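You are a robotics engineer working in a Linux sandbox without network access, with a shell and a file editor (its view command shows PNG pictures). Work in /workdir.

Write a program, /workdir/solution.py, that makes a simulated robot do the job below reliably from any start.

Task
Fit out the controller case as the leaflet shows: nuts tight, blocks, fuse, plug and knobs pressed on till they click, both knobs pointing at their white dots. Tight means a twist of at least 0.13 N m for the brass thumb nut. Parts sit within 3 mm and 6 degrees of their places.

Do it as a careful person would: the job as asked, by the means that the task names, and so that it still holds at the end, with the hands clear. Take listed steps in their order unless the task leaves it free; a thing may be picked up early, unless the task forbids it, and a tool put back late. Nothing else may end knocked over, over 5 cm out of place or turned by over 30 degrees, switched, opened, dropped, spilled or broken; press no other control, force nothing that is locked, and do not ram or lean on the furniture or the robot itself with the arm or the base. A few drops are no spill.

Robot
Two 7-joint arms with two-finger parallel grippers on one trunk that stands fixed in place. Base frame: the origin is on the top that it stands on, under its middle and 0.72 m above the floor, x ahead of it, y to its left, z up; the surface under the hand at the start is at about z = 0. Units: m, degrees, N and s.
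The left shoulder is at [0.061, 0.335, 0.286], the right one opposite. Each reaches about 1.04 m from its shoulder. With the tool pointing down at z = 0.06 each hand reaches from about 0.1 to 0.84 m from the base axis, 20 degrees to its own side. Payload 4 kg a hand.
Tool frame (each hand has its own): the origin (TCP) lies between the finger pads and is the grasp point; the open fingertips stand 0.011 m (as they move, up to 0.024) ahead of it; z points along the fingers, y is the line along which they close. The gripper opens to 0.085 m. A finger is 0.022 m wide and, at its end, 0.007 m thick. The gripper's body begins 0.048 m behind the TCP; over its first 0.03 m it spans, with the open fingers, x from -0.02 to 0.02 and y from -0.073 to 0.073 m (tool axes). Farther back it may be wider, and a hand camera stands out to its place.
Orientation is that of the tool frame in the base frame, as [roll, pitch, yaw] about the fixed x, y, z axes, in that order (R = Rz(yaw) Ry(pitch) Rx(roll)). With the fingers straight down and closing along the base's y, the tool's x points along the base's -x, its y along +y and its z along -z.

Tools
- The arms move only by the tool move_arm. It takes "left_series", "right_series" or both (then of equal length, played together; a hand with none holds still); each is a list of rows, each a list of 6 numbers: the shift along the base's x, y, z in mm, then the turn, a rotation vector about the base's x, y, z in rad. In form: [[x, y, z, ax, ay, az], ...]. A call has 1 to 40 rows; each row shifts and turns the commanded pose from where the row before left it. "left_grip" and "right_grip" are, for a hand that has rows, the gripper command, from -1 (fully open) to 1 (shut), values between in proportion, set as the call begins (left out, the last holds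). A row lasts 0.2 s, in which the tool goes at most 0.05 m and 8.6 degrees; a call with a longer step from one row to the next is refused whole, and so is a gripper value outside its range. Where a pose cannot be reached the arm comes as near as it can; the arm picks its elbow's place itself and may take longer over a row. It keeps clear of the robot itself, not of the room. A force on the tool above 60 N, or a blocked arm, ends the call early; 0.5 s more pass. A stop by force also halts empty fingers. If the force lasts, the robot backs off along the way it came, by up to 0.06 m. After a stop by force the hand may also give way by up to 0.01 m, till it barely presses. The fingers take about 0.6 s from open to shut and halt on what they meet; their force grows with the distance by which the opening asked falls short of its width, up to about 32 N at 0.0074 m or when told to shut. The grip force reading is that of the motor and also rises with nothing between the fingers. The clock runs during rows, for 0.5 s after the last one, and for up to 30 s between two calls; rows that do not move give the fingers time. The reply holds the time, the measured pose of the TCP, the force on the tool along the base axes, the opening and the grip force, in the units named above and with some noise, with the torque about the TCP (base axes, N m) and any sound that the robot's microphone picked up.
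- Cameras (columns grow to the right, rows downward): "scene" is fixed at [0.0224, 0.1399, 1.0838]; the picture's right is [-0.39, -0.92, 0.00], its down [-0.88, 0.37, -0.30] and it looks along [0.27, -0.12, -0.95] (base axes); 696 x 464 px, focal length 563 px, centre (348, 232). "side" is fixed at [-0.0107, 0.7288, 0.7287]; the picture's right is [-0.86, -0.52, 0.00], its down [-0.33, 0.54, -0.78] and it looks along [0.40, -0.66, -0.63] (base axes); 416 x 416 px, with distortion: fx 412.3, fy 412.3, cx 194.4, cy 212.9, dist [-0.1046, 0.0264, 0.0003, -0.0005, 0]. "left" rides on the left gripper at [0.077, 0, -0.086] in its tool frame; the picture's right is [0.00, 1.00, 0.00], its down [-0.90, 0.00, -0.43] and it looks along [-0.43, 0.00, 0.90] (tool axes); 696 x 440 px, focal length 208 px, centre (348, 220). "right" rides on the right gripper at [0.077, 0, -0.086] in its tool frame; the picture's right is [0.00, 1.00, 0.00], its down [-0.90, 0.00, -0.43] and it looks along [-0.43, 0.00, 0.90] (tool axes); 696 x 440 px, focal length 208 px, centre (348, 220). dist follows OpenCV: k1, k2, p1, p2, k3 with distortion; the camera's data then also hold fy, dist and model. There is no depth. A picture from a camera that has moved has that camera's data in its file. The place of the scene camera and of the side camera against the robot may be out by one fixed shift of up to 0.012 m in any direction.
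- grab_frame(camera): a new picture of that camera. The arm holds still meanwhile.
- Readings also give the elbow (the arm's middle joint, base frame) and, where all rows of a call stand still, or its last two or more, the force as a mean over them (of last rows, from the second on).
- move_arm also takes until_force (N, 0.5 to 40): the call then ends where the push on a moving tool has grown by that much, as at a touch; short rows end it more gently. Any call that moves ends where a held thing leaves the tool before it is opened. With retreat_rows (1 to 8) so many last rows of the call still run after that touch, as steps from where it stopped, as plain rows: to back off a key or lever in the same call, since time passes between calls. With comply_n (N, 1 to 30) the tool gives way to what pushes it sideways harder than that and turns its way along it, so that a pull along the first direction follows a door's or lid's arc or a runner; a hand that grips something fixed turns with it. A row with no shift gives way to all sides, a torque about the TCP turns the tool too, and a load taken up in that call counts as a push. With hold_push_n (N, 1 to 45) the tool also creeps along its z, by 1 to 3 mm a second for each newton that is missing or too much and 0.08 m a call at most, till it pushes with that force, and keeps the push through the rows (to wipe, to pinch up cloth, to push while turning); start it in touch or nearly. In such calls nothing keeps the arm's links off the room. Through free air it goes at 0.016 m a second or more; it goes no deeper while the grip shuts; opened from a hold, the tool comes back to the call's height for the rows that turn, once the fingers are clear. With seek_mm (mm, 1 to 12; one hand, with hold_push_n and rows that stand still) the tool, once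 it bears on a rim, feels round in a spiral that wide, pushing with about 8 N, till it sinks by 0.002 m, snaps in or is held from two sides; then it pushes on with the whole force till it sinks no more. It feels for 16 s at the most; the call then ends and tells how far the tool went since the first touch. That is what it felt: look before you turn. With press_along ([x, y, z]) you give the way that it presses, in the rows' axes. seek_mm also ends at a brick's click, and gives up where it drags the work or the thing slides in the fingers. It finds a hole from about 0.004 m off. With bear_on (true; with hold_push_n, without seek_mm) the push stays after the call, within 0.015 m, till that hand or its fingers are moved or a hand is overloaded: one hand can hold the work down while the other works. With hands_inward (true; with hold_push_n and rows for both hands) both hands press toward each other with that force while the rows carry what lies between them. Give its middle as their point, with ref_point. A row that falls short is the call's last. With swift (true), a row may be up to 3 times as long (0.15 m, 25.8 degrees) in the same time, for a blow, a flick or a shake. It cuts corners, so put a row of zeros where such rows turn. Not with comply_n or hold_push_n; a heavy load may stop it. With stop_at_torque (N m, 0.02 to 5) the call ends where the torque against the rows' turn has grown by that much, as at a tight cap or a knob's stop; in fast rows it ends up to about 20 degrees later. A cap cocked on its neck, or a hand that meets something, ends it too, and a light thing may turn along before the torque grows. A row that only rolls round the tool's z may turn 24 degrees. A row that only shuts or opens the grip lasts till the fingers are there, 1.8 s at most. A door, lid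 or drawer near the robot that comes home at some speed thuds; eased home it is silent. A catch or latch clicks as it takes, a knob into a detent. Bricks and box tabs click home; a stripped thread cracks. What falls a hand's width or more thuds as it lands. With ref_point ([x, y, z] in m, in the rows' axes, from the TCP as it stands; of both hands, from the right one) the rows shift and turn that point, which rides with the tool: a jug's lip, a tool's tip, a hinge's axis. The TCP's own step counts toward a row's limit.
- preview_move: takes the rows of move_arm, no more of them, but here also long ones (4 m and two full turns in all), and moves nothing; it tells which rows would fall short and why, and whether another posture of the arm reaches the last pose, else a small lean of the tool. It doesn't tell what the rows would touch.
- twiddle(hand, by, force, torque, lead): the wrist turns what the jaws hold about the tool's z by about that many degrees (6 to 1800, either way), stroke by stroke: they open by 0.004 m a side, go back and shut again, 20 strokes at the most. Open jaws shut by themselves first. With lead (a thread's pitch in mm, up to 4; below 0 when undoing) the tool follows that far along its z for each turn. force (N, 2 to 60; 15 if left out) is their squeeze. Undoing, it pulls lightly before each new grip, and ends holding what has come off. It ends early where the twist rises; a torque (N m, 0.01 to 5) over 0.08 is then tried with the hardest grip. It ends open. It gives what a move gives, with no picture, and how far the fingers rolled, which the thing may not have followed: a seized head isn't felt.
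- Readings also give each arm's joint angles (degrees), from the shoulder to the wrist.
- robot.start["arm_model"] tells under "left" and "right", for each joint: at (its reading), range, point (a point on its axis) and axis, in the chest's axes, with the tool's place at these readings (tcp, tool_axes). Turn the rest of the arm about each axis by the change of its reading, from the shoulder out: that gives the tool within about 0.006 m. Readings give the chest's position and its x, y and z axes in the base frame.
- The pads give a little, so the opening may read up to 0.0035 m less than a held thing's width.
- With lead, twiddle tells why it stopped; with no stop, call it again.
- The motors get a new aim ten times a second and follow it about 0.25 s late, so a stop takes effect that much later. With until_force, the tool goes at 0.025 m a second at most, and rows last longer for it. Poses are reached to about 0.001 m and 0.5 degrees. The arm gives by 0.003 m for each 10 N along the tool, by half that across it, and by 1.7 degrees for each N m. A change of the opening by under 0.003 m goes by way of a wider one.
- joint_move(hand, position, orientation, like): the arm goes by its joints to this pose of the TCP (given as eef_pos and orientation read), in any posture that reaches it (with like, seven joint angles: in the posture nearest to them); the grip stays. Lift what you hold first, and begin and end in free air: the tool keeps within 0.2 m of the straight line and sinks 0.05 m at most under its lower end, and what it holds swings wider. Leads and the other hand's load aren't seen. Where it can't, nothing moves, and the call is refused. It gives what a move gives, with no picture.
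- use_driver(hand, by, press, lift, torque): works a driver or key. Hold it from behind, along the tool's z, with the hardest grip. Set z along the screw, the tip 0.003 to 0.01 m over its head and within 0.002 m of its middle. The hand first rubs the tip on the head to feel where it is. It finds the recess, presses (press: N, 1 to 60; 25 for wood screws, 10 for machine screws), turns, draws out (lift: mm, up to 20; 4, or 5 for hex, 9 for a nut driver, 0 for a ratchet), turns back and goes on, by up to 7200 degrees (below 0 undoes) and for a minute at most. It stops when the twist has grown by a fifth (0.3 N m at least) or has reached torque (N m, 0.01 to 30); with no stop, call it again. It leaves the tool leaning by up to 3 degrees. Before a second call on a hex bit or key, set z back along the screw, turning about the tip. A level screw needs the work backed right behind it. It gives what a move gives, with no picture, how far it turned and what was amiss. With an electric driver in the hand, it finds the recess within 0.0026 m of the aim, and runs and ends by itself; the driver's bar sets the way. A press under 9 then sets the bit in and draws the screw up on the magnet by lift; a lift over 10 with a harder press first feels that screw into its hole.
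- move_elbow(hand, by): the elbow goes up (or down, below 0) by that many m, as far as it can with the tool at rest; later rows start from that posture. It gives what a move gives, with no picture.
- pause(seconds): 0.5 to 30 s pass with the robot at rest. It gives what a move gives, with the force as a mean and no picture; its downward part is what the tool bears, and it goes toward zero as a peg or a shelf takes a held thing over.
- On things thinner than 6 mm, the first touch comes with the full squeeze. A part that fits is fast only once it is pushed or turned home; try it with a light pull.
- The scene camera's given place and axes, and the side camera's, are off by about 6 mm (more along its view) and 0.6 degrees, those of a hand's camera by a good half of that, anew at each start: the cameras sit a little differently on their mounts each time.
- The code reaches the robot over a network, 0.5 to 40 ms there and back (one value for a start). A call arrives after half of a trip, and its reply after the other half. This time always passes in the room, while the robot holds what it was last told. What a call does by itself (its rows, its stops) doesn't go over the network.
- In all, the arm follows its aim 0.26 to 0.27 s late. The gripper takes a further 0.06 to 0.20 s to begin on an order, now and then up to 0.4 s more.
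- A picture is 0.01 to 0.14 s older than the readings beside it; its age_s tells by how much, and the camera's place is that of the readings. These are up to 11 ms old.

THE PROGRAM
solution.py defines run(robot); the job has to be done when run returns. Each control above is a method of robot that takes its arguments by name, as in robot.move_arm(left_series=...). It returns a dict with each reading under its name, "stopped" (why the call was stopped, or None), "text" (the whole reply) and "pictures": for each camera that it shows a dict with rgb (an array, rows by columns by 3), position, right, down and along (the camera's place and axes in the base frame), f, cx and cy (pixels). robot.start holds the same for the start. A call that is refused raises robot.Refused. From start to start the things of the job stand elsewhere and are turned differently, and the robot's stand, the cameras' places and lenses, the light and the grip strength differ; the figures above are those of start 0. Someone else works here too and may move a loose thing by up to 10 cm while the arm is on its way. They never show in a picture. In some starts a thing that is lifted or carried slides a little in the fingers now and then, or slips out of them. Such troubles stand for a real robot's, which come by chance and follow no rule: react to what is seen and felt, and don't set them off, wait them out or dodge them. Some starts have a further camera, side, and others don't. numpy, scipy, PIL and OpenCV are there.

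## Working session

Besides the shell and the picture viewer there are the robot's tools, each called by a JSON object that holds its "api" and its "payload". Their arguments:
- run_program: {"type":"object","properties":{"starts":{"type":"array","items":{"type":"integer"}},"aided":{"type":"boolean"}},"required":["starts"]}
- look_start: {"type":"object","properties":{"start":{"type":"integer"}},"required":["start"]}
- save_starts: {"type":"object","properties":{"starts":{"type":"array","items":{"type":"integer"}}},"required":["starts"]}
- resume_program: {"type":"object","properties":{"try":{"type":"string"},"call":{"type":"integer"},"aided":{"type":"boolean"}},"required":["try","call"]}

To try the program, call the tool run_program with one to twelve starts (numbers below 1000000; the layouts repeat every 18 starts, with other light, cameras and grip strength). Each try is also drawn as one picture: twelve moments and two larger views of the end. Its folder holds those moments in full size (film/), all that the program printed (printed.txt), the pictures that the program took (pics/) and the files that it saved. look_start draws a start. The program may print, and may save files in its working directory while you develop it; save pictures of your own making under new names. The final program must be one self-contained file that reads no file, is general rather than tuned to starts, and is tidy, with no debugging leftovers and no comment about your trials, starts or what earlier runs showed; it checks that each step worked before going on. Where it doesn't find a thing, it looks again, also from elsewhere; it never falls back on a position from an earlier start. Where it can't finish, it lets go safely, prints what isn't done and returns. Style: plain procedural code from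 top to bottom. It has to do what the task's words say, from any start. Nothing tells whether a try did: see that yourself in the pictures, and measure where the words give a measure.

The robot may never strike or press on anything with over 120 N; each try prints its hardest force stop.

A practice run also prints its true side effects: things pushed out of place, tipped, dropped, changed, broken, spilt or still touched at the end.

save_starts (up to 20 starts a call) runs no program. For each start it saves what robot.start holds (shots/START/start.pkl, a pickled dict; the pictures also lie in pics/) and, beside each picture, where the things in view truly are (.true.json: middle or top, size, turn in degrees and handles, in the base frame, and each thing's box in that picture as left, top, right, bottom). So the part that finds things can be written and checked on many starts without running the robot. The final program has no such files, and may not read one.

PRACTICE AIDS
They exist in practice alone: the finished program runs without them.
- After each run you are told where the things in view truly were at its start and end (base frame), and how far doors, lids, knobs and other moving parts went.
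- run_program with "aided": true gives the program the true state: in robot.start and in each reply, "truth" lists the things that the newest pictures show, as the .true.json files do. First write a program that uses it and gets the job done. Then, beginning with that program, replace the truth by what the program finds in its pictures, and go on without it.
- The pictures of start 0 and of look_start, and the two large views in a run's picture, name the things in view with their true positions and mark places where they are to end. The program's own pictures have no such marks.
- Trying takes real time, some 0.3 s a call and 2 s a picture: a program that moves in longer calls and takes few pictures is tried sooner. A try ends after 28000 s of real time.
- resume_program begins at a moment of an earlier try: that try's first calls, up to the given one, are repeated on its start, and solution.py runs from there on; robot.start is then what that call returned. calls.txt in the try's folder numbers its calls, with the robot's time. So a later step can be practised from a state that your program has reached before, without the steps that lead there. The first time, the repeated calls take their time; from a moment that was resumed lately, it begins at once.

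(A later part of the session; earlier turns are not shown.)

```bash
cd /workdir; cat src/c_look.py src/c_see.py src/d_shape.py
```

```text
# ---------------------------------------------------------------- taking pictures

LENS = np.array([77.0, 0.0, -86.0])


def take_picture(hand):
    """A view from this hand's camera, once the arm has settled."""
    act("pause", seconds=0.5)
    return view_of(S.robot.grab_frame(camera=hand)["pictures"][hand], hand)


def in_sight(eye, target, boxes):
    ray = np.linspace(target + (0, 0, 12), eye, 50)[3:]
    return distance(np.c_[ray, np.zeros(len(ray))], boxes) > 0


def vantage(hand, eyes, target, yaws):
    """The cost and pose of the handiest way to see the target with the camera at one of the eyes."""
    boxes, balls, now = obstacles(hand), gripper(85), joints(hand)
    options = []
    for eye in eyes:
        if target[2] < 50 and not in_sight(eye, target, boxes):
            continue
        for yaw, lean in itertools.product(yaws, (0, 20, 40, -20)):
            T = turn("z", yaw) @ turn("y", -lean) @ DOWN
            T[:3, 3] = eye - T[:3, :3] @ LENS
            x, y, z = T[:3, :3].T @ (target - eye)
            if T[2, 3] > HOVER - 25 and -0.45 < x / z < 0.15 and abs(y) < 0.8 * z:
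                q = solve(hand, T)
                if q is not None and abs(q[4]) < 70:
                    options.append((np.abs(q - now).max() + abs(lean) + norm(target - eye) / 2, q, T))
    for cost, q, T in sorted(options, key=lambda option: option[0]):
        if clearance(hand, q, balls, boxes) > 15 and any(routes(hand, now, q, balls, boxes)):
            return cost + 70 * (hand != S.working), T
    return np.inf, None


def look(target, eyes, hands, yaws=range(0, 360, 30)):
    """A view of the target from one of the eyes, or None if no hand gets there."""
    (_, T), hand = min(((vantage(hand, eyes, target, yaws), hand) for hand in hands), key=lambda pair: pair[0][0])
    if T is None:
        return None
    try:
        take_turn(hand)
        rise(hand)
        travel(hand, T)
    except Trouble as trouble:
        print(f"looking: {trouble}")
        return None
    return take_picture(hand)


def look_around(target, heights, count):
    """Up to count views of the target from well different directions."""
    start = np.random.uniform(0, 45)
    eyes = np.vstack([apply(flat(*target[:2], start), circle(radius * height, 8, height))
                      for radius in (0.3, 0.55, 0.85) for height in heights])
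    views = []
    while len(views) < count:
        view = look(target, eyes, [views[0].hand] if views else S.hands)
        view = view or look(target, eyes, S.hands)
        if view is None:
            break
        views.append(view)
        rays, taken = eyes - target, camera(view)[:3, 3] - target
        eyes = eyes[rays @ taken < np.cos(np.radians(25)) * norm(rays, axis=1) * norm(taken)]
    return views


# ---------------------------------------------------------------- pictures

def view_of(picture, hand=None):
    """A picture with its camera. A hand's camera is placed by the tool's reading, and its fingers are masked."""
    given = shift(*np.array(picture["position"]) * 1000)
    given[:3, :3] = np.transpose([picture["right"], picture["down"], picture["along"]])
    rgb = picture["rgb"][:360 if hand else None].astype(np.float32)
    view = SimpleNamespace(rgb=rgb, given=given, hand=hand, f=picture["f"], free=np.ones(rgb.shape[:2], np.float32),
                           centre=np.float32([picture["cx"], picture["cy"]]) - 0.5, hues={}, key=None)
    if hand:
        view.given = where(hand) @ shift(*LENS) @ turn("y", -25.5) @ turn("z", 90)
        balls = gripper(opening(hand))
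        for side in (-1, 1):
            finger = balls[(balls[:, 3] == 0) & (balls[:, 1] * side >= 0), :3]
            for piece in (finger[finger[:, 2] > -25], finger[finger[:, 2] < -10]):
                hull = cv2.convexHull(project(view, apply(where(hand), piece)).astype(np.int32))
                cv2.fillConvexPoly(view.free, hull, 0)
        view.free = cv2.erode(view.free, np.ones((7, 7)))
    return view


def camera(view):
    return view.given @ S.mount[view.hand]


def project(view, points):
    T = camera(view)
    p = (points - T[:3, 3]) @ T[:3, :3]
    return p[..., :2] / np.maximum(p[..., 2:], 1e-3) * view.f + view.centre


def ground(view, pixels, z):
    """Where the rays through these pixels meet the level plane at height z."""
    T = camera(view)
    rays = (np.asarray(pixels) - view.centre) / view.f @ T[:3, :2].T + T[:3, 2]
    return T[:3, 3] + rays * (z - T[2, 3]) / np.minimum(rays[..., 2:], -1e-3)


def sample(image, pixels):
    """The image's values at a 2-D array of pixel positions; zero outside."""
    pixels = np.clip(pixels, -9, 9999).astype(np.float32)
    return cv2.remap(image, pixels[..., 0], pixels[..., 1], cv2.INTER_LINEAR)


def plane(T, half_x, half_y, step):
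    """A raster of points in the x-y plane of a frame, x along its columns."""
    x, y = np.meshgrid(np.arange(-half_x, half_x + step / 2, step), np.arange(-half_y, half_y + step / 2, step))
    return apply(T, np.stack([x, y, 0 * x], -1))


def sweep(feature, points, step, pattern, half, yaws):
    """The best score and flat pose of a pattern(x, y) on a feature map over a raster of points."""
    best = (-np.inf, None)
    for yaw in yaws:
        local = plane(turn("z", -yaw), half, half, step)
        template = pattern(local[..., 0], local[..., 1]).astype(np.float32)
        _, score, _, (i, j) = cv2.minMaxLoc(cv2.matchTemplate(feature, template, cv2.TM_CCORR))
        if score > best[0]:
            x, y, z = points[j + len(local) // 2, i + len(local) // 2]
            best = (score, flat(x, y, yaw, z))
    return best



# ---------------------------------------------------------------- the case

def rim_pattern(x, y):
    d = np.abs(np.maximum(np.abs(x) - 136.5, np.abs(y) - 87))
    line, beside = d < 3.5, (d > 7) & (d < 16)
    return line / line.sum() - beside / beside.sum()


def guess_case(views):
    """The pose of the likeliest rim, a bright line in the blue channel, with the dark glands at its -x end; or None."""
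    points, guesses = plane(shift(450, 0, RIM), 600, 900, 3), []
    for view in views:
        pixels = project(view, points)
        blue = np.log(sample(view.rgb[..., 2], pixels) + 20)
        ridge = np.clip(cv2.morphologyEx(blue, cv2.MORPH_TOPHAT, np.ones((5, 5))), 0, 0.25)
        ridge *= cv2.erode(sample(view.free, pixels), np.ones((5, 5)))
        guesses.append(sweep(ridge, points, 3, rim_pattern, 183, np.arange(-90, 90, 2)))
    score, T = max(guesses, key=lambda guess: guess[0])
    dark = np.vstack([grid((-165, -155), range(-60, 30, 8), [45]), grid((-125, -118), (58, 66), [50])])
    ends, lighter = apply(at_height(T, 0), [dark, dark * (-1, -1, 1)]), 0
    for view in views:
        light = np.log(sample(view.rgb, project(view, ends)) + 20).mean(2)
        lighter += ((light[1] - light[0]) * sample(view.free, project(view, ends)).min(0)).sum()
    return None if score < 0.05 else at_height(T, 0) @ turn("z", 180 * (lighter < 0))


def hole_in(view, T, reach):
    """The pixel of a lid screw hole near the origin of T, or None."""
    step, size = 0.4, 5.2
    pixels = project(view, plane(T, size + reach, size + reach, step))
    n = len(pixels) // 2
    if sample(view.free, pixels)[n - 6:n + 7, n - 6:n + 7].min() < 1:
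        return None
    template = blur((norm(plane(np.eye(4), size, size, step), axis=2) >= 2.6).astype(np.float32), 1.5)
    match = cv2.matchTemplate(sample(view.rgb.sum(2), pixels), template, cv2.TM_CCOEFF_NORMED)
    _, score, _, (i, j) = cv2.minMaxLoc(match)
    if score < 0.65 or min(i, j) == 0 or max(i, j) == len(match) - 1:
        return None
    fine = [(c - a) / (2 * (2 * b - a - c) + 1e-9) for a, b, c in (match[j, i - 1:i + 2], match[j - 1:j + 2, i])]
    return project(view, apply(T, np.r_[(np.array([i, j]) + fine) * step - reach, 0]))


def calibrate(views, case):
    """Fit the cameras' true seats on the hands, and the case's pose, to the four lid screw holes."""
    x = np.r_[case[:2, 3], heading(case[:2, 0]), np.zeros(12)]

    def residuals(x):
        S.mount["left"], S.mount["right"] = nudge(x[3:].reshape(2, 6))
        return np.concatenate([project(view, apply(flat(*x[:3]), hole)) - pixel for view, hole, pixel in seen]
                              + [x[3:] / np.tile(np.repeat((27, 2.7), 3), 2)])

    S.mount.update(left=np.eye(4), right=np.eye(4))
    for reach, scale in ((20, 3), (14, 2), (6, 0.5), (2, 0.2)):
        seen = [(view, hole, hole_in(view, flat(*x[:3]) @ shift(*hole), reach)) for view in views for hole in CASE_HOLES]
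        seen = [sighting for sighting in seen if sighting[2] is not None]
        x = least_squares(residuals, x, loss="soft_l1", f_scale=scale).x
    counts = np.array([[sum(view.hand == hand and s * view.given[:3, 0] @ case[:3, 0] > 0 for view, _, _ in seen)
                        for s in (-1, 1)] for hand in S.hands])
    enough = counts.sum(1).min() > 7 and counts.min(1).max() > 3
    return flat(*x[:3]) if enough and np.median(np.abs(residuals(x))) < 0.4 else None


# ---------------------------------------------------------------- shapes

def edges(corners, left, right, sharp=1, tone=0, step=2.5):
    """Samples along a line of corners: place, run, normals of the faces on either side, and looks.

    A line that isn't sharp shows only on the outline; tone is 1 where its left is the brighter side.
    """
    samples = []
    for a, b in zip(corners, corners[1:]):
        a, run, count = np.array(a), np.subtract(b, a), int(np.ceil(norm(np.subtract(b, a)) / step))
        outward = np.cross(run / norm(run), left) if right is None else right
        samples += [np.r_[a + run * (i + 0.5) / count, run / count, left, outward, sharp, tone, 1]
                    for i in range(count)]
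    return np.array(samples)


def ring(corners):
    return np.vstack([corners, corners[:1]])


def oblong(x, y):
    return np.array([[x, -y, 0], [x, y, 0], [-x, y, 0], [-x, -y, 0]]) / 2


def prism(corners, low, high, ribs=1.0, step=2.5):
    """The edges of an upright prism; ribs tells how much those between its sides show."""
    sides = np.cross(np.diff(ring(corners), axis=0), (0, 0, 1))
    sides /= norm(sides, axis=1, keepdims=True)
    return np.vstack([edges(ring(corners + (0, 0, high)), (0, 0, 1), None, step=step),
                      edges(ring(corners + (0, 0, low))[::-1], (0, 0, -1), None, step=step)]
                     + [edges([p + (0, 0, low), p + (0, 0, high)], sides[i - 1], sides[i], ribs, 0, step)
                        for i, p in enumerate(corners)])


def mark(corners, T, tone, step=2.5, weight=1.0):
    """The border of a brighter (tone 1) or darker (tone -1) patch in the x-y plane of T."""
    return edges(apply(T, ring(corners)), T[:3, 2], T[:3, 2], weight, tone, step)


def band(corners, z, tone):
    """The line round a prism above which it is brighter."""
    normals = np.cross(np.diff(ring(corners), axis=0), (0, 0, 1))
    return np.vstack([edges(ring(corners)[i:i + 2] + (0, 0, z), n / norm(n), n / norm(n), 1, tone)
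                      for i, n in enumerate(normals)])


def underside(z):
    return shift(z=z) @ turn("x", 180)


def block_shape(ways):
    length = 9.2 * ways + 1
    pieces = [prism(oblong(15, length), -10.5, 10.5), mark(oblong(8.4, length - 5), underside(-10.5), -1)]
    for y in 9.2 * (np.arange(ways) - (ways - 1) / 2):
        pieces.append(mark(circle(2.7, 8), shift(0, y, 10.5), 1))
        pieces += [mark(oblong(5, 5), shift(7.5 * s, y, 4) @ turn("y", 90 * s), -1) for s in (-1, 1)]
    return pieces


def nut_shape():
    collar = prism(circle(5.9, 12), -7.5, -3.5, 0)
    collar[:, 14] = 0.35
    return [prism(circle(8.8, 20), -3.2, 7.5, 0.4, 3), collar[collar[:, 2] < -4],
            mark(circle(2.6, 8), shift(z=7.5), -1, weight=2.5), mark(circle(2.6, 8), underside(-7.5), -1, weight=2.5)]


def knob_shape():
    rim = ring(circle(5.3, 16, 9.5) * (-1, -1, 1))[1:-1]
    return [prism(circle(7.1, 16), -9.5, 9.5, 0, 3), band(circle(7.1, 16), 8, 1),
            edges(rim, (0, 0, 1), (0, 0, 1), 1, -1), mark(circle(3, 8), underside(-9.5), -1),
            edges([(-5.5, -0.9, 9.5), (0, -0.9, 9.5), (0, 0.9, 9.5), (-5.5, 0.9, 9.5)], (0, 0, 1), (0, 0, 1), 1, 1, 1)]


def board_shape():
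    pieces = [edges(ring(oblong(203, 155)), (0, 0, 1), (0, 0, -1), step=8)]
    pieces += [mark(circle(7, 12), shift(*p), 1, 4) for p in RINGS]
    pieces += [mark(circle(2.85, 8), shift(*p), 1) for p in DOTS]
    pieces += [mark(oblong(7, 22.6 if y == 0 else 32), shift(-81, y, 7.7), 1, 4) for y in (-52, 0, 52)]
    pieces += [mark(circle(8, 12), shift(x, y, 33), 1, 4) for x, y in ((14, 39), (8, 60))]
    return [piece - np.r_[SINK, np.zeros(12)] for piece in pieces]


SHAPE = {kind: np.vstack(pieces).astype(np.float32) for kind, pieces in {
    "block4": block_shape(4), "block3": block_shape(3), "nut": nut_shape(), "knob": knob_shape(),
    "fuse": [prism(oblong(13, 16), -11, 11), band(oblong(13, 16), 8, 1), mark(oblong(1.8, 9), shift(z=11), -1),
             mark(oblong(7, 10), underside(-11), -1)],
    "plug": [prism(oblong(13, 21), -9, 9), mark(oblong(7, 15), underside(-9), -1)],
    "board": board_shape(),
    "leaflet": [edges(apply(turn("y", -63) @ shift(148.5), ring(oblong(297, 420))), turn("y", -63)[:3, 2],
                      -turn("y", -63)[:3, 2], step=12)]}.items()}


# ---------------------------------------------------------------- colours and edges in a picture

# Hues against the bench's wood, as log(red / green) and log(yellow / blue).
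HUES = {"wood": (0, 0), "green": (-0.33, -0.14), "pink": (0.33, -0.12), "brass": (0.06, 0.3),
        "grey": (-0.06, -0.18), "blue": (-0.2, -0.36), "orange": (0.26, 0.18)}
PAINT = {"block4": ["green"], "block3": ["green"], "fuse": ["pink", "white", "black"], "nut": ["brass"],
         "knob": ["black", "white"], "plug": ["white", "black"], "board": ["blue"], "leaflet": ["white"]}
COLOURS = ("green", "pink", "brass", "black", "white")


def blur(image, sigma):
    return cv2.GaussianBlur(image, (0, 0), sigma)


def slopes(image):
    return [cv2.Sobel(image, cv2.CV_32F, *axis, scale=1 / 8) for axis in ((1, 0), (0, 1))]


def tones(rgb):
    r, g, b = np.moveaxis(np.log(rgb + 15), -1, 0)
    return np.stack([(r + g + b) / 3, r - g, (r + g) / 2 - b], -1)


def learn_wood(views):
    """The colour of the bench beside the case, as this camera shows it."""
    points = apply(S.case, grid(np.arange(-150, 100, 10), np.r_[-260:-140:10, 150:260:10], [0]))[None]
    seen = [tones(sample(view.rgb, project(view, points)))[sample(view.free, project(view, points)) > 0.99]
            for view in views]
    S.wood[views[0].hand] = np.median(np.vstack(seen), axis=0)


def hues(view):
    """For each colour, how much each pixel looks like it; only thin things count as orange, the lead's colour."""
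    if not view.hues:
        colour = tones(blur(view.rgb, 0.8)) - S.wood[view.hand]
        nearness = np.stack([-((colour[..., 1:] - np.float32(h)) ** 2).sum(2) / 0.012 for h in HUES.values()])
        nearness = np.exp(nearness - nearness.max(0))
        shares = dict(zip(HUES, nearness / nearness.sum(0)))
        wood = np.average(colour[..., 0], weights=shares["wood"] * view.free + 1e-6)
        shares["white"] = shares["grey"] * np.clip(1.6 + 3.5 * (colour[..., 0] - wood), 0, 1)
        shares["black"] = shares.pop("grey") - shares["white"]
        broad = cv2.morphologyEx(shares["orange"], cv2.MORPH_OPEN, np.ones((11, 11))) > 0.3
        shares["orange"] *= cv2.dilate(broad.astype(np.uint8), np.ones((9, 9))) == 0
        view.hues = {name: (255 * share + 0.5).astype(np.uint8) for name, share in shares.items()}
    return view.hues


def hue(view, name):
    return hues(view)[name] / np.float32(255)


def window(view, p, radius):
    """The part of a view that shows what lies round a point."""
    pixels, size = project(view, p + grid(*[(-radius, radius)] * 3)), np.array(view.free.shape[::-1])
    low = np.clip(pixels.min(0), 0, size - 16).astype(int)
    high = np.clip(pixels.max(0), low + 16, size).astype(int)
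    cut = np.s_[low[1]:high[1], low[0]:high[0]]
    return SimpleNamespace(**vars(view) | dict(rgb=view.rgb[cut], free=view.free[cut], centre=view.centre - low, key=None,
                                               hues={name: share[cut] for name, share in hues(view).items()}))


def edge_maps(view, kind, sigma):
    """Per pixel: the run of edges (as a doubled angle), the slope of brightness, and that of the kind's paint."""
    if view.key != (kind, sigma):
        x, y = slopes(blur(tones(view.rgb), 0.7) * np.float32([1, 1.2, 1.2]))
        energy = blur((x * x + y * y).sum(2), 2) + 0.02 ** 2
        run = np.dstack([(x * x - y * y).sum(2), 2 * (x * y).sum(2)]) / energy[..., None]
        run /= np.sqrt(norm(run, axis=2, keepdims=True) + 0.3)
        paint = slopes(blur(sum(hue(view, name) for name in PAINT[kind]), 0.7))
        maps = np.dstack([run, x[..., 0] / np.sqrt(energy), y[..., 0] / np.sqrt(energy), 2 * paint[0], 2 * paint[1]])
        view.maps = np.dstack([blur(maps * view.free[..., None], sigma) * (1 + sigma) ** 0.5, view.free])
        view.key = (kind, sigma)
    return view.maps


def evidence(kind, poses, views, sigma):
    """For each pose, in mm a view: how much of the shape's edges the views bear out, is in view, and faces them."""
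    shape, sums = SHAPE[kind], 0
    for view in views:
        T = (inv(camera(view)) @ poses).astype(np.float32)
        place, run = (T[:, :3, :3] @ shape[:, i:i + 3].T for i in (0, 3))
        place += T[:, :3, 3:]
        toward = -(T[:, :3, 3:] * T[:, :3, :3]).sum(1)
        toward /= norm(toward, axis=1, keepdims=True)
        left, right = toward @ shape[:, 6:9].T, toward @ shape[:, 9:12].T
        u, v = (place[:, i] / np.maximum(place[:, 2], 1) for i in (0, 1))
        du, dv = run[:, 0] - u * run[:, 2], run[:, 1] - v * run[:, 2]
        size = np.hypot(du, dv) + 1e-6
        du, dv = du / size, dv / size
        maps = np.moveaxis(sample(edge_maps(view, kind, sigma), np.stack([u, v], -1) * view.f + view.centre), -1, 0)
        rim = (left > 0).astype(np.float32) - (right > 0)
        weight = np.abs(rim) + shape[:, 12] * np.clip(3 * np.minimum(left, right), 0, 1)
        weight *= np.minimum(size, 1.3 * norm(shape[:, 3:6], axis=1)) * (toward[:, 2:] <= shape[:, 14])
        plain = maps[0] * (dv * dv - du * du) - 2 * maps[1] * du * dv
        signed = shape[:, 13] * (maps[2] * dv - maps[3] * du) + rim * (maps[4] * dv - maps[5] * du)
        answer = plain * (1 - 0.7 * np.abs(shape[:, 13])) + signed
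        sums = sums + np.array([weight * maps[6] * answer, weight * maps[6], weight]).sum(2)
    return sums / len(views)


def merit(kind, poses, views, sigma):
    borne_out, in_view, _ = evidence(kind, poses, views, sigma)
    return borne_out - 0.5 * in_view


def rated(kind, T, views):
    """A thing at this pose; its quality is about 1.3 where it truly is, and under 0.6 elsewhere."""
    borne_out, in_view, facing = evidence(kind, T[None], views, 0.5)[:, 0]
    return SimpleNamespace(kind=kind, T=T, merit=borne_out - 0.5 * in_view,
                           quality=borne_out / max(in_view, 0.55 * facing, 1))


def best_of(things):
    return max(things, key=lambda thing: thing.merit)


def polish(kind, T, views, spread, frame=np.eye(4), sigmas=(2, 1, 0.5)):
    """The thing at the pose near T that fits best; spread tells how far to try along and about the frame's axes."""
    spread, count = np.array(spread, float), 20 * np.count_nonzero(spread)
    for sigma in np.repeat(sigmas, 3):
        steps = np.r_[np.zeros((1, 6)), np.random.normal(size=(count, 6)) * spread]
        pivot = shift(*T[:3, 3]) @ shift(*-frame[:3, 3]) @ frame
        scores = merit(kind, pivot @ nudge(steps) @ inv(pivot) @ T, views, sigma)
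        T = pivot @ nudge(steps[np.argsort(scores)[-4:]].mean(0)) @ inv(pivot) @ T
        spread *= 0.72
    return rated(kind, T, views)
```

```bash
cd /workdir; cat src/d_think.py src/d_where.py src/f_main.py
```

```text
# ---------------------------------------------------------------- recognising things

def in_case(points, margin=0):
    return (np.abs(apply(inv(S.case), points)[..., :2]) < np.add((136.5, 87), margin)).all(-1)


def floor_at(points):
    """The height of what lies under these points: the bench, the case's floor, or the board in it."""
    on_board = (np.abs(apply(inv(S.case), points)[..., :2] - BOARD_SEAT[:2]) < (102, 85)).all(-1) & bool(S.fitted)
    return np.where(on_board, BOARD_SEAT[2], 21 * in_case(points))


def shows(view, points):
    """Whether neither the fingers nor the case's walls hide these points."""
    eye, clear = camera(view)[:3, 3], sample(view.free, project(view, points)) > 0.99
    for z in (RIM, 55, 32):
        share = np.clip((z - points[..., 2:]) / (eye[2] - points[..., 2:]), 0, 1)
        clear &= in_case(points + share * (eye - points)) == in_case(points)
    return clear


def painted(views, points, colours, least=1):
    """For each colour, the share of the views that show it at each point, counted out of so many at least."""
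    seen = [(view, shows(view, points), project(view, points)) for view in views]
    count = np.maximum(sum(clear for _, clear, _ in seen), least).astype(np.float32)
    return [sum(clear * sample(hue(view, name), pixels) for view, clear, pixels in seen) / count for name in colours]


def blobs(views, centre, reach, colours):
    """For each colour, the places round the centre with a small patch of it; first the plain ones on bare wood."""
    points = plane(shift(*centre[:2]), reach, reach, 3)
    points[..., 2] = floor_at(points) + 9
    free = np.ones(points.shape[:2], bool)
    for frame, half, _ in zip(*fixtures([piece for thing in S.things if thing.kind == "board"
                                         for piece in thing_boxes(thing)])):
        free &= (np.abs(apply(frame, points)) > half + (3, 3, 6)).any(-1)
    found, (wood, *shares) = [], painted(views, points, ["wood", *colours])
    for share in shares:
        strength = (blur(share * free, 1.7) - 1.2 * blur(share * free, 7)) * free
        peaks = (strength == cv2.dilate(strength, np.ones((5, 5)))) & (strength > 0.07)
        found.append(points[peaks][np.argsort(-(strength * (0.1 + blur(wood, 7) ** 2))[peaks])])
    return found


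def postures(kind):
    """The ways in which a part can rest, each as a list of poses on a floor at zero."""
    if kind in ROUND:
        ways = [(np.eye(4), 360 if kind == "knob" else 1), (turn("x", 180), 1), (turn("y", 90), 360)]
        ways += [(turn("y", 50), 360)] if kind == "nut" else []
    else:
        ways = [(np.eye(4), 180), (turn("x", 180), 180), (turn("y", 90), 360), (turn("x", 90), 360)]
    if kind == "plug":
        ways += [(turn(axis, 45), 360) for axis in "xy"]
    return [np.array([flat(0, 0, yaw, height_of(kind, R) / 2) @ R for yaw in range(start, min(start + 180, span), 12)])
            for R, span in ways for start in range(0, span, 180)]


def right_way_round(part, views):
    """The part turned end for end where that fits better; a plug counts only with a lead leaving it."""
    options = [rated(part.kind, part.T @ turn(axis, angle), views) for axis, angle in zip("xxyz", (0, 180, 180, 180))]
    for option in options if part.kind == "plug" else ():
        lead = painted(views, apply(option.T, grid((-8, -10, -12, -14), [0], [4])[None]), ["orange"])[0].mean()
        option.merit += 100 * lead
        option.quality *= min(1, 0.5 + 5 * lead)
    return best_of(options)


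def fit_part(kind, p, views):
    """The best-fitting part of this kind near a point: at rest on the floor, or else leaning."""
    steps, floor = np.linspace(-1, 1, 4) * (5 if "block" in kind else 3), floor_at(p)
    offsets = np.array([shift(*p[:2] + d, floor) for d in grid(steps, steps)])
    views = [window(view, p, 40) for view in views]
    starts = []
    for poses in postures(kind):
        poses = (offsets[:, None] @ poses).reshape(-1, 4, 4)
        scores = merit(kind, poses, views, 1.5)
        starts.append((scores.max(), poses[scores.argmax()]))
    fits = [polish(kind, T, views, (1.5, 1.5, 0, 0, 0, 6)) for _, T in sorted(starts, key=lambda start: -start[0])[:4]]
    best = best_of(fits)
    if 0.4 < best.quality < 1.35 or kind == "plug":
        leaning = [polish(kind, shift(z=2) @ fit.T, views, (3, 3, 4, 12, 12, 8)) for fit in fits]
        best = best_of([best] + [fit for fit in leaning if fit.merit > 1.15 * best.merit + 8
                                 and fit.T[2, 3] - height_of(kind, fit.T) / 2 > floor - 3])
    return right_way_round(best, views)


def recognise(views, centre, wanted):
    """The loose parts near a point: all kinds close by, and those of the wanted kind's colour farther out too."""
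    found = []
    for colour, places in zip(COLOURS, blobs(views, centre, 135, COLOURS)):
        kinds = [kind for kind in SIZE if PAINT[kind][0] == colour]
        for p in places[(wanted in kinds) | (norm((places - centre)[:, :2], axis=1) < 75) & ~in_case(places)][:10]:
            if not any(other.quality > 1.2 and (np.abs(apply(inv(other.T), p)) < np.divide(SIZE[other.kind], 2)).all()
                       for other in found):
                found += [fit_part(kind, p, views) for kind in kinds]
    parts = []
    for part in sorted(found, key=lambda part: -part.merit):
        alone = all(apart(part, other) > 13 for other in parts + S.fitted[1:])
        if part.quality > 0.62 and alone and distance(np.r_[part.T[:3, 3], 2][None], fixtures()) > 0:
            parts.append(part)
    return parts


def apart(thing, other):
    return norm((thing.T - other.T)[:2, 3])


def board_pattern(x, y):
    d = np.maximum(np.abs(x) - 101.5, np.abs(y) - 77.5)
    inside, round_it = (d < 0) & (d > -25), (d > 0) & (d < 20)
    return inside / inside.sum() - round_it / round_it.sum()


def guess_board(views, centre, reach, z):
    """The level pose, up to half a turn, in which a board at this height covers the most blue."""
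    points = plane(shift(*centre[:2], z), reach, reach, 4)
    return sweep(painted(views, points, ["blue"])[0], points, 4, board_pattern, 156, range(0, 180, 4))[1]


def fit_board(views, centre):
    """The best-fitting board round a point: flat on the bench, or else at any height and lean."""
    fits = []
    for z, spread in ((3, (5, 5, 0, 0, 0, 2)), (34, (8, 8, 8, 8, 8, 3)), (70, (8, 8, 12, 10, 10, 3))):
        T = guess_board(views, centre, 300, z)
        fits += [polish("board", T @ turn("z", flip) @ shift(*SINK), views, spread, sigmas=(4, 2, 1, 0.5))
                 for flip in (0, 180)]
        if best_of(fits).quality > 1.2:
            break
    return best_of(fits)


def fit_leaflet(views):
    """The pose of the middle of the leaflet's lower edge, or None."""
    places = grid(range(130, 230, 6), range(-150, 151, 6), (-6, -3, 0, 3, 6))
    poses = np.array([S.case @ flat(*place) for place in places])
    views = [window(view, apply(S.case, (230, 0, 130)), 360) for view in views]
    scores = np.concatenate([merit("leaflet", batch, views, 2) for batch in np.array_split(poses, 10)])
    leaflet = polish("leaflet", poses[scores.argmax()], views, (3, 3, 0, 0, 0, 1.5))
    return leaflet.T if leaflet.merit > 60 else None


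def trace_lead(views, centre, reach, step, share):
    """Bring the points of the plug's lead round this place up to date: those that this share of the views show."""
    side, heights = np.arange(-reach - 20, reach + 21, step), np.arange(-8, 96, step)
    columns = grid(side, side, heights).reshape(-1, len(heights), 3) + np.r_[centre[:2], 0]
    found = []
    for batch in np.array_split(columns, 8):
        orange = painted(views, batch, ["orange"], min(len(views), 2 + len(views) // 5))[0]
        best = np.arange(len(batch)), gaussian_filter1d(orange, 5 / step, mode="constant").argmax(1)
        found.append(batch[best][orange[best] > share])
    found = np.vstack(found)
    S.lead = np.vstack([S.lead[(np.abs(S.lead - centre)[:, :2] > reach).any(1)],
                        found[norm(found - apply(S.case, SWITCH), axis=1) < LEAD_REACH - 20]])


def clutter(views):
    """The places round the case that don't show as bare bench."""
    points = plane(shift(*S.case[:2, 3]), 600, 600, 5)
    return points[blur(painted(views, points, ["wood"])[0], 1) < 0.45][:, :2]


def pointing(T, view):
    """A standing knob's pose with -x along its pointer, and how well its face matches.

    The pointer runs on down the knob's side, which tells the most where that side faces the camera.
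    """
    top, side = plane(np.eye(4), 8, 8, 0.4), plane(shift(-7.6) @ turn("y", 90), 4.5, 2.4, 0.3).reshape(-1, 3)
    r, grey = norm(top, axis=2), view.rgb.sum(2)
    face = blur(((r > 5.3) & (r < 7.1) | (np.abs(top[..., 1]) < 0.9) & (top[..., 0] < 0)).astype(np.float32), 1.3)
    patches = [(top[r < 6.4] + (0, 0, 9.5), face[r < 6.4]), (side, np.exp(-side[:, 1] ** 2))]

    def matches(x):
        pose = T @ flat(x[0], x[1], 10 * x[2])
        return [np.nan_to_num(np.corrcoef(sample(grey, project(view, apply(pose, points)[None]))[0], shade)[0, 1])
                for points, shade in patches]

    x = max(grid([0], [0], range(36)), key=lambda x: matches(x)[0])
    facing = abs(wrap(heading(-apply(inv(T), camera(view)[:3, 3])) - 10 * x[2])) < 40
    x = minimize(lambda x: -np.dot(matches(x), (1, facing)), x, method="Nelder-Mead",
                 options={"initial_simplex": x + 0.4 * np.eye(4, 3), "xatol": 0.01}).x
    return T @ flat(*x[:2], 10 * x[2]), matches(x)[0]


# ---------------------------------------------------------------- finding the work

def case_views(hand):
    """Views of the case from three heights, with the wrist turned both ways."""
    take_turn(hand)
    middle, yaw = apply(S.case, (0, 0, RIM)), heading(S.case[:2, 0])
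    first = min((1, -1), key=lambda s: vantage(hand, [apply(S.case, (0, -20 * s, 290))], middle, [yaw + 90 * s])[0])
    eyes = [(-60, -40, 400), (0, -20, 290), (0, -45, 226)]
    views = [look(middle, [apply(S.case, (x, y * s, z))], [hand], [yaw + 90 * s])
             for s, order in ((first, eyes), (-first, eyes[::-1])) for x, y, z in order]
    return [view for view in views if view]


def find_case():
    """Find the case, and calibrate on it the camera of each hand that reaches it."""
    views = [view_of(S.robot.start["pictures"][name], name if name in SIDE else None) for name in ("scene", *SIDE)]
    for y in (0, -300, 300, -150, 150):
        S.case = guess_case(views)
        views = []
        if S.case is not None:
            S.rest = {hand: rest_posture(hand) for hand in SIDE}
            near = [hand for hand in SIDE if norm((S.case[:3, 3] - shoulder(hand))[:2]) < 800]
            shots = {hand: case_views(hand) for hand in near}
            S.hands = [hand for hand in near if len(shots[hand]) > 3]
            views = [view for hand in S.hands for view in shots[hand]]
            case = guess_case(views[1::3]) if views else None
            case = None if case is None else calibrate(views, case)
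            if case is not None:
                S.case = case
                for hand in S.hands:
                    learn_wood(shots[hand])
                return views[::3]
        S.mount.update(left=np.eye(4), right=np.eye(4))
        S.hands = list(SIDE)
        views += look_around(np.array([400.0, y, RIM]), (450,), 2)
        views.append(view_of(S.robot.grab_frame(camera="scene")["pictures"]["scene"]))
    raise Failure("the case wasn't found")


def survey(spots, views):
    """Look over the bench at these places round the case, and note where parts may lie."""
    views += [view for spot in spots for view in look_around(apply(S.case, (*spot, 0)), (340,), 1)]
    if not views:
        raise Trouble("the bench can't be looked over")
    if not S.fitted:
        board = SimpleNamespace(kind="board", T=guess_board(views, S.case[:3, 3], 700, 3) @ shift(*SINK), quality=0)
        S.things = [board] + [thing for thing in S.things if thing.kind != "board"]
    if S.leaflet is None:
        S.leaflet = fit_leaflet(views)
    S.clutter = clutter(views)
    trace_lead(views, apply(S.case, (-90, 150, 0)), 200, 3, 0.5)
    S.hints = {colour: sorted(places[:12], key=lambda p: any(norm(p - q) < 20 for q in S.empty))[:7]
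               for colour, places in zip(COLOURS, blobs(views, S.case[:3, 3], 540, COLOURS))}


def inspect(p, kind):
    """Look closely at a place and bring what is known of it up to date; gives the part of this kind there, or None."""
    views = look_around(p, (290,) if kind == "board" else (215, 280), 3)
    if len(views) < 2:
        found = []
    elif kind == "board":
        found = [board for board in [fit_board(views, p)] if board.quality > 0.8]
    else:
        found = recognise(views, p, kind)
        trace_lead(views, p, 50, 2, 0.75)
    S.hints = {colour: [q for q in places if norm((q - p)[:2]) > 30] for colour, places in S.hints.items()}
    S.things = found + [thing for thing in S.things if norm(thing.T[:2, 3] - p[:2]) > 40
                        and all(apart(thing, other) > 13 for other in found)]
    there = [thing for thing in found if thing.kind == kind and norm(thing.T[:2, 3] - p[:2]) < 40]
    S.empty += [] if there else [p]
    return best_of(there) if there else None


def locate(kind):
    """A loose part of this kind, just looked at from all sides."""
    for _ in range(4):
        for _ in range(8):
            known = sorted((thing for thing in S.things if thing.kind == kind),
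                           key=lambda thing: norm((thing.T - where(S.working))[:2, 3]) - 300 * min(thing.quality, 1))
            places = [thing.T[:3, 3] for thing in known] + S.hints.get(PAINT[kind][0], [])
            thing = inspect(places[0], kind) if places else None
            if thing is not None:
                return thing
        survey(BENCH + [(-60, 0), (60, 0), (120, -230), (-100, 380)], [])
    raise Failure(f"no {kind} is to be seen")


# ---------------------------------------------------------------- the job

def run(robot):
    vars(S).update(robot=robot, reply=robot.start, clicked=False, working=None, held=None, case=None, leaflet=None,
                   things=[], fitted=[], empty=[], lead=np.zeros((0, 3)), wood={},
                   mount={name: np.eye(4) for name in (None, *SIDE)})
    S.aim = {hand: where(hand) for hand in SIDE}
    S.rest = {hand: joints(hand) for hand in SIDE}
    try:
        survey(BENCH, find_case())
        board = S.case @ shift(*BOARD_SEAT)
        fit("board", board @ shift(*SINK))
        for kind, place in STEPS:
            if kind != "nut" and S.fitted[-1].kind == "nut":
                check_seat(S.fitted[0], board @ shift(*SINK))
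                board = S.fitted[0].T @ inv(shift(*SINK))
            fit(kind, board @ shift(*place))
        print("The case is fitted out.")
    except Exception as failure:
        steps = ["board"] + [kind for kind, _ in STEPS]
        print(f"Stopped because {failure}. Not fitted: {', '.join(steps[len(S.fitted):])}.")
    for step in ([recover] if S.held else []) + [lambda: park("left"), lambda: park("right")]:
        try:
            step()
        except Exception as trouble:
            print(f"Clearing away: {trouble}.")
```

```bash
cd /workdir; sed -n 1,290p src/e_job.py
```

```text
# ---------------------------------------------------------------- choosing grasps

def upright(T):
    return T[2, 2] > 0.9


def lean_of(T):
    return np.degrees(np.arccos(np.clip(-T[2, 2], -1, 1)))


def height_of(kind, T):
    up = np.abs(T[2, :3])
    if kind in ROUND:
        up = np.array([norm(up[:2]), 0, up[2]])
    return min(up @ SIZE[kind], 17.6 if kind == "nut" else np.inf)


def spans(thing, firm):
    """Where the fingers can close on a thing: heading, width, offset along its side, and skew.

    A firm grasp is square and in the middle. The plug is pinched beside its lead, if not with the lead between.
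    """
    R, size, loose = thing.T[:3, :3], SIZE[thing.kind], not firm and thing.kind != "board"
    if thing.kind in ROUND and abs(R[2, 2]) > 0.9:
        return [(across, size[0], offset, 0) for across in range(0, 360, 15) for offset in (0, -6, 6)[:1 + 2 * loose]]
    if thing.kind in ROUND:
        R = np.c_[(0, 0, 1), np.cross(R[:, 2], (0, 0, 1)), R[:, 2]]
    offsets = [(0, -4, 4, -8, 8) if loose else (0,)] * 2 + [(0, -4, 4, -8, 8) if loose else ()]
    if thing.kind == "plug":
        offsets[0] = (-14, 14) if loose else ()
    if thing.kind == "board":
        offsets[1] = ()
    return [(heading(R[:, i]) + flip + skew, size[i], offset, abs(skew)) for i in range(3) if abs(R[2, i]) < 0.5
            for flip in (0, 180) for offset in offsets[i] for skew in (0, -15, 15)[:1 + 2 * loose]]


def room(hand, T, gap, boxes):
    """The clearance at a low tool pose and at hover height over it; below zero if it won't do."""
    low, balls = solve(hand, T), gripper(gap)
    high = None if low is None else solve(hand, at_height(T, HOVER))
    if high is None or np.abs(high - low).max() > 45 or apply(T, balls[:, :3])[:, 2].min() < 1.5:
        return -1.0
    return min(clearance(hand, q, balls, boxes) for q in (low, high))


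def lead_met(lead, balls, above):
    """How many points of the lead are at the balls, or up to so far above them."""
    balls = balls[balls[:, 2] - balls[:, 3] < lead[:, 2].max(initial=0) + 5]
    over = lead[:, 2:] - balls[:, 2]
    return (np.hypot(cdist(lead[:, :2], balls[:, :2]), over - np.clip(over, 0, above)) < balls[:, 3] + 5).any(1).sum()


def approach(thing, way, lead):
    """The cost and start of the last leg to a grasp: straight down or, to get past the lead, along or across the fingers."""
    fingers = np.vstack([carried(way.take, gripper(gap)) for gap in (way.gap, way.width)])
    body = np.vstack([carried(thing.T @ np.diag([k, k, k, 1]), outline(thing.kind)) for k in (0.3, 1)])
    lifted = fingers if thing.kind == "plug" else np.vstack([fingers, body])
    least, best = lead_met(lead, lifted, 200), np.zeros(3)
    side = way.take[:3, 0] * (35, 35, 0) / norm(way.take[:2, 0])
    for entry, moving in ((-40 * way.take[:3, 2], lifted), (side + (0, 0, 4), fingers), (-side + (0, 0, 4), fingers)):
        met = least and lead_met(lead - entry, lifted, 200)
        if met < least:
            met += max(lead_met(lead - entry * share, moving, 0) for share in np.linspace(0, 1, 5))
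        if met < least and all(room(way.hand, leg @ way.take, way.gap, way.boxes) > 2
                               and distance(carried(leg, body), way.boxes) > 2 for leg in (shift(*entry / 2), shift(*entry))):
            least, best = met, entry
    return (300 if thing.kind == "plug" else SNAG) * (least > 0) + min(10 * least, 500) + norm(best), best


def grasps(thing, leans, firm):
    """The ways in which the hands can take a thing where it lies, the handiest first; more at random after troubles."""
    height, ways = height_of(thing.kind, thing.T), []
    tips = 12 if thing.kind == "board" else np.clip(height - 11, 3, 8) if upright(thing.T) else 2.5
    tips = max(tips, 4.2 * in_case(thing.T[:3, 3]))
    lead = S.lead[(S.lead[:, 2] > 15) & (norm(S.lead - thing.T[:3, 3], axis=1) < 170)]
    lead = np.unique(np.round(lead / 3), axis=0) * 3
    for hand in S.hands:
        boxes = obstacles(hand, thing)
        for (across, width, offset, skew), lean in itertools.product(spans(thing, firm), leans):
            c, s = np.cos(np.radians(lean)), np.sin(np.radians(lean))
            middle = flat(*thing.T[:2, 3], across - 90, thing.T[2, 3] - height / 2 + tips + 9 * c + 11 * abs(s))
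            for back in (0, 3, 6, 9) if lean and not offset and not upright(thing.T) else (0,):
                T = middle @ shift(offset - back * np.sign(s)) @ turn("y", -lean) @ DOWN @ shift(z=-15)
                for spare in (20, 12) if skew else (10, 7) if firm and thing.kind == "plug" else (20, 12, 7):
                    free = room(hand, T, width + spare, boxes)
                    if free > max(0, 1 + spare / 5 - S.troubles / 2):
                        way = SimpleNamespace(hand=hand, take=T, width=width, gap=width + spare, boxes=boxes,
                                              grasp=gripped(thing, T),
                                              slack=(6 if firm else 12) if skew or thing.kind == "plug" else 1.5)
                        way.cost, way.entry = approach(thing, way, lead)
                        way.cost += 10 * (2 * back + abs(offset) + skew) + 4 * abs(lean) + 6 * (20 - spare) - 6 * min(free, 10)
                        way.cost += np.abs(solve(hand, T) - joints(hand)).max() / 4 + 40 * (hand != S.working)
                        way.cost += np.random.uniform(0, 40 * S.troubles)
                        ways.append(way)
                        break
    return sorted(ways, key=lambda way: way.cost)


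def gripped(thing, tool):
    """The thing's pose in the tool frame, once the fingers have centred and squared it."""
    H = inv(tool) @ thing.T
    H[1, 3] = 0
    axis = H[:3, np.abs(H[1, :3]).argmax()]
    if thing.kind in ROUND and abs(H[1, 2]) < 0.7:
        axis = np.array([0, 1, 0]) - H[1, 2] * H[:3, 2]
    square = Rotation.align_vectors([[0, np.sign(axis[1]), 0]], [axis])[0]
    H[:3, :3] = square.as_matrix() @ H[:3, :3]
    return H


def bearing(p):
    """The direction in which a place lies from the switch, against the case's x."""
    return (heading(apply(inv(S.case), (*p[:2], 0)) - SWITCH) + 90) % 360 - 90


def bend(plug):
    """How far the plug is turned away from the line of its lead; the lead's last bit tells which way round."""
    R = inv(S.case) @ plug.T
    angle = wrap(heading((R[0, 0] + R[1, 1], R[1, 0] - R[0, 1])) - bearing(plug.T[:3, 3]))
    near = apply(inv(plug.T), S.lead[norm(S.lead - plug.T[:3, 3], axis=1) < 40])
    return angle - 360 * np.sign(angle) * (abs(angle) > 110 and near[:, 1].sum() * angle < 0)


def turned(way, put):
    """How far the hand turns about the vertical between taking and putting, counting whole turns."""
    path = [links(way.hand, q)[2] for q in np.linspace(solve(way.hand, way.take), solve(way.hand, put), 12)]
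    return sum(wrap(heading(b[:2, 1]) - heading(a[:2, 1])) for a, b in zip(path, path[1:]))


def fitting_plan(thing, seats):
    """Cost, way and seat for bringing a thing straight to one of the seats, without winding up the lead."""
    plans, plug = [], thing.kind == "plug"
    for leans in ((0,), (15, -15, 30, -30), (45, -45), (58, -58, 68, -68))[:3 + plug]:
        for way, seat in itertools.product(grasps(thing, leans, True)[:60], seats):
            put = seat @ inv(way.grasp)
            free = room(way.hand, put, way.width + 8, way.boxes) if lean_of(put) <= STEEPEST[thing.kind] else -1
            if free < 1.5 or plug and abs(bearing(thing.T[:3, 3]) + bend(thing) + turned(way, put)) > 150 + 50 * S.troubles:
                continue
            start, end = (SIDE[way.hand] * solve(way.hand, T)[6] for T in (way.take, put))
            cost = way.cost + 4 * lean_of(put) - 6 * min(free, 8) + abs(end - start) / 4
            if thing.kind != "nut" or -150 < end < -95:
                plans.append((cost, way, seat))
        if any(cost < 300 for cost, _, _ in plans):
            break
    return min(plans, key=lambda plan: plan[0], default=NO_PLAN)


def swung_lead(plug, spot):
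    """Where the lead may lie once the plug has been moved round the switch to this spot."""
    switch = apply(S.case, SWITCH)
    swing = shift(*switch) @ turn("z", bearing(spot) - bearing(plug.T[:3, 3])) @ shift(*-switch)
    return np.vstack([apply(swing, S.lead), np.linspace(switch, (*spot[:2], 13), 40)])


def free_spots(thing):
    """Bare places on the bench, well apart, where a thing can be set down; the handiest first.

    The plug, which its lead easily tips over, goes no farther than it takes to get the lead off the other parts.
    """
    boxes, need = obstacles(S.working, thing), 140 if thing.kind == "board" else 45
    others = [(other.T[:2, 3], 25) for other in S.things if other is not thing]
    others += [(p[:2], 4) for colour, places in S.hints.items() for p in places[:3 * (colour != "white")]]
    taken = np.vstack([S.clutter] + [p for p, _ in others] + [p[:2] for p in S.hints.get("white", [])[:2]])

    def cost(p):
        if thing.kind != "plug":
            return norm(p - S.case[:3, 3]) + norm(p - thing.T[:3, 3]) / 2
        lead = swung_lead(thing, p)[:, :2]
        return norm(p - thing.T[:3, 3]) + sum(weight * max(0, 50 - norm(lead - q, axis=1).min()) for q, weight in others)

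    local = grid(np.arange(-200, 161, 20), np.arange(-400, 341, 20), [5])
    local = local[np.abs(local[:, 1]) > 125 + need]
    if thing.kind == "plug":
        radius = np.clip(norm((thing.T[:3, 3] - apply(S.case, SWITCH))[:2]), 190, 240)
        local = np.vstack([circle(radius + more, 72, 5)[4:25] for more in (0, 20, -25)]) + np.r_[SWITCH[:2], 0]
    spots = []
    for p in sorted(apply(S.case, local), key=cost):
        if len(spots) == 12 or any(norm(p[:2] - spot) < 40 for spot in spots):
            continue
        bare = min(distance(np.r_[p, 0][None], boxes), norm(taken - p[:2], axis=1).min()) > need
        if bare and (thing.kind == "plug" or norm(S.lead[:, :2] - p[:2], axis=1).min(initial=np.inf) > need):
            spots.append(p[:2])
    return spots


def awkwardness(kind, T):
    """How far a part that lies so is from upright, from 0 to 2; the plug is hardest to right from its end."""
    return 1 - T[2, 2] - 0.35 * abs(T[2, 0]) * (kind == "plug")


def landing(thing, grasp, spot, yaw):
    """The least awkward pose in which the wrist can release a thing so held, with the fingers just off the bench."""
    side = 0 if abs(grasp[1, 2]) > 0.7 else 2
    leans = wrap(heading((-grasp[2, side], -grasp[0, side])) + 90 * np.arange(4))
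    T = min((turn("z", yaw) @ turn("y", -lean) @ DOWN @ grasp for lean in leans if abs(lean) < 50),
            key=lambda T: awkwardness(thing.kind, T))
    T[:3, 3] = *spot, 0
    return at_height(T, max(height_of(thing.kind, T) / 2, 2 - carried(T @ inv(grasp), gripper(0))[:, 2].min()))


def movings(thing, leans):
    """The ways to take a thing so that it can be set down again, one of each sort, with the awkwardness then left."""
    ways = {}
    for way in grasps(thing, leans, False):
        goal = landing(thing, way.grasp, (0, 0), 0)
        way.left = awkwardness(thing.kind, goal)
        if goal[2, 3] - height_of(thing.kind, goal) / 2 < 4.5:
            ways.setdefault((way.hand, round(way.take[2, 0], 1), heading(way.take[:2, 1]) // 40), way)
    return list(ways.values())


def promising(thing, T, seats):
    """Whether a thing lying at this pose could be brought to one of the seats or, if it isn't upright, nearer to that."""
    now = thing.T, S.lead
    thing.T, S.lead = T, S.lead[:0] if thing.kind == "plug" else S.lead
    plan = fitting_plan(thing, seats) if upright(T) else staging_plan(thing, seats, righting=True)
    thing.T, S.lead = now
    return plan[0] < SNAG / 2


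def staging_plan(thing, seats, righting=False):
    """Cost, way and goal for moving a thing to a free spot; a promising one, if seats are given."""
    ways, useless, plug = movings(thing, (45, -45) if righting else (0, 15, -15, 30, -30, 45, -45)), set(), thing.kind == "plug"
    ways = [way for way in ways if not righting or way.left < awkwardness(thing.kind, thing.T) - 0.3]
    for way in ways:
        way.cost += 1500 * way.left * (bool(seats) or not plug)
    spots = free_spots(thing)[:3 if righting else 12] if ways else []
    pairs = itertools.product(sorted(ways, key=lambda way: way.cost)[:80], enumerate(spots))
    for way, (i, spot) in sorted(pairs, key=lambda pair: pair[0].cost + 25 * pair[1][0]):
        swing = plug * (bearing(spot) - bearing(thing.T[:3, 3]))
        for spin in (0, 45, -45, 90, -90, 135, -135, 180):
            goal = landing(thing, way.grasp, spot, heading(way.take[:2, 1]) - 90 + swing + spin)
            put, case = goal @ inv(way.grasp), (i, spin if plug or not upright(goal) else 0, round(way.left, 1))
            idle = norm(spot - thing.T[:2, 3]) < 25 and spin == 0 and way.left > awkwardness(thing.kind, thing.T) - 0.3
            if idle or case in useless or room(way.hand, put, way.width + 10, way.boxes) < 5:
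                continue
            twist = turned(way, put) - swing if plug else 0
            if abs(twist) > (140 if seats else 20) + 40 * S.troubles or abs(twist) > 20 and abs(twist + bend(thing)) > 150:
                continue
            if not seats or promising(thing, goal, seats):
                return way.cost, way, goal
            useless.add(case)
    return NO_PLAN


def neighbour(thing):
    """The loose part next to a thing, just looked at, or None."""
    near = [other for other in S.things if other is not thing and apart(other, thing) < 70]
    other = min(near, key=lambda other: apart(other, thing), default=None)
    return other and inspect(other.T[:3, 3], other.kind)


# ---------------------------------------------------------------- taking and setting down

def sink(hand, depth, force):
    """Go straight down, or till something pushes back."""
    slide(hand, (0, 0, -depth), step=3.0, until_force=force)


def confirm(hand, thing):
    """Take a last look at a thing from just above it."""
    view = take_picture(hand)
    seen = polish(thing.kind, thing.T, [view], (1.5, 1.5, 0, 0, 0, 3))
    if seen.quality < 0.45 * thing.quality or apart(seen, thing) > 3:
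        raise Trouble(f"the {thing.kind} isn't where it was")
    thing.T = pointing(seen.T, view)[0] if thing.kind == "knob" and upright(seen.T) else seen.T


def pick(thing, way):
    """Take the thing this way and lift it."""
    hand, aside = way.hand, shift(*way.entry[:2])
    take_turn(hand)
    grip(hand, way.gap)
    travel(hand, at_height(aside @ way.take, HOVER))
    step_to(hand, shift(z=45) @ aside @ way.take)
    before = thing.T
    confirm(hand, thing)
    spin = heading((thing.T @ inv(before))[:2, 0])
    if thing.kind in ROUND and abs(before[2, 2]) > 0.9:
        if thing.kind == "knob" and upright(before) and abs(spin) > 15:
            raise Trouble("the knob points elsewhere than it seemed to")
        spin = 0
    take = flat(*thing.T[:2, 3], spin) @ shift(*-before[:2, 3]) @ way.take
    step_to(hand, shift(z=max(28, way.entry[2])) @ aside @ take)
    for leg in ((0, 0, min(0, way.entry[2] - 28)), -way.entry):
        if any(leg) and slide(hand, leg, step=3.0, until_force=5):
            break
    if norm(where(hand)[:3, 3] - take[:3, 3]) > 4.5:
```

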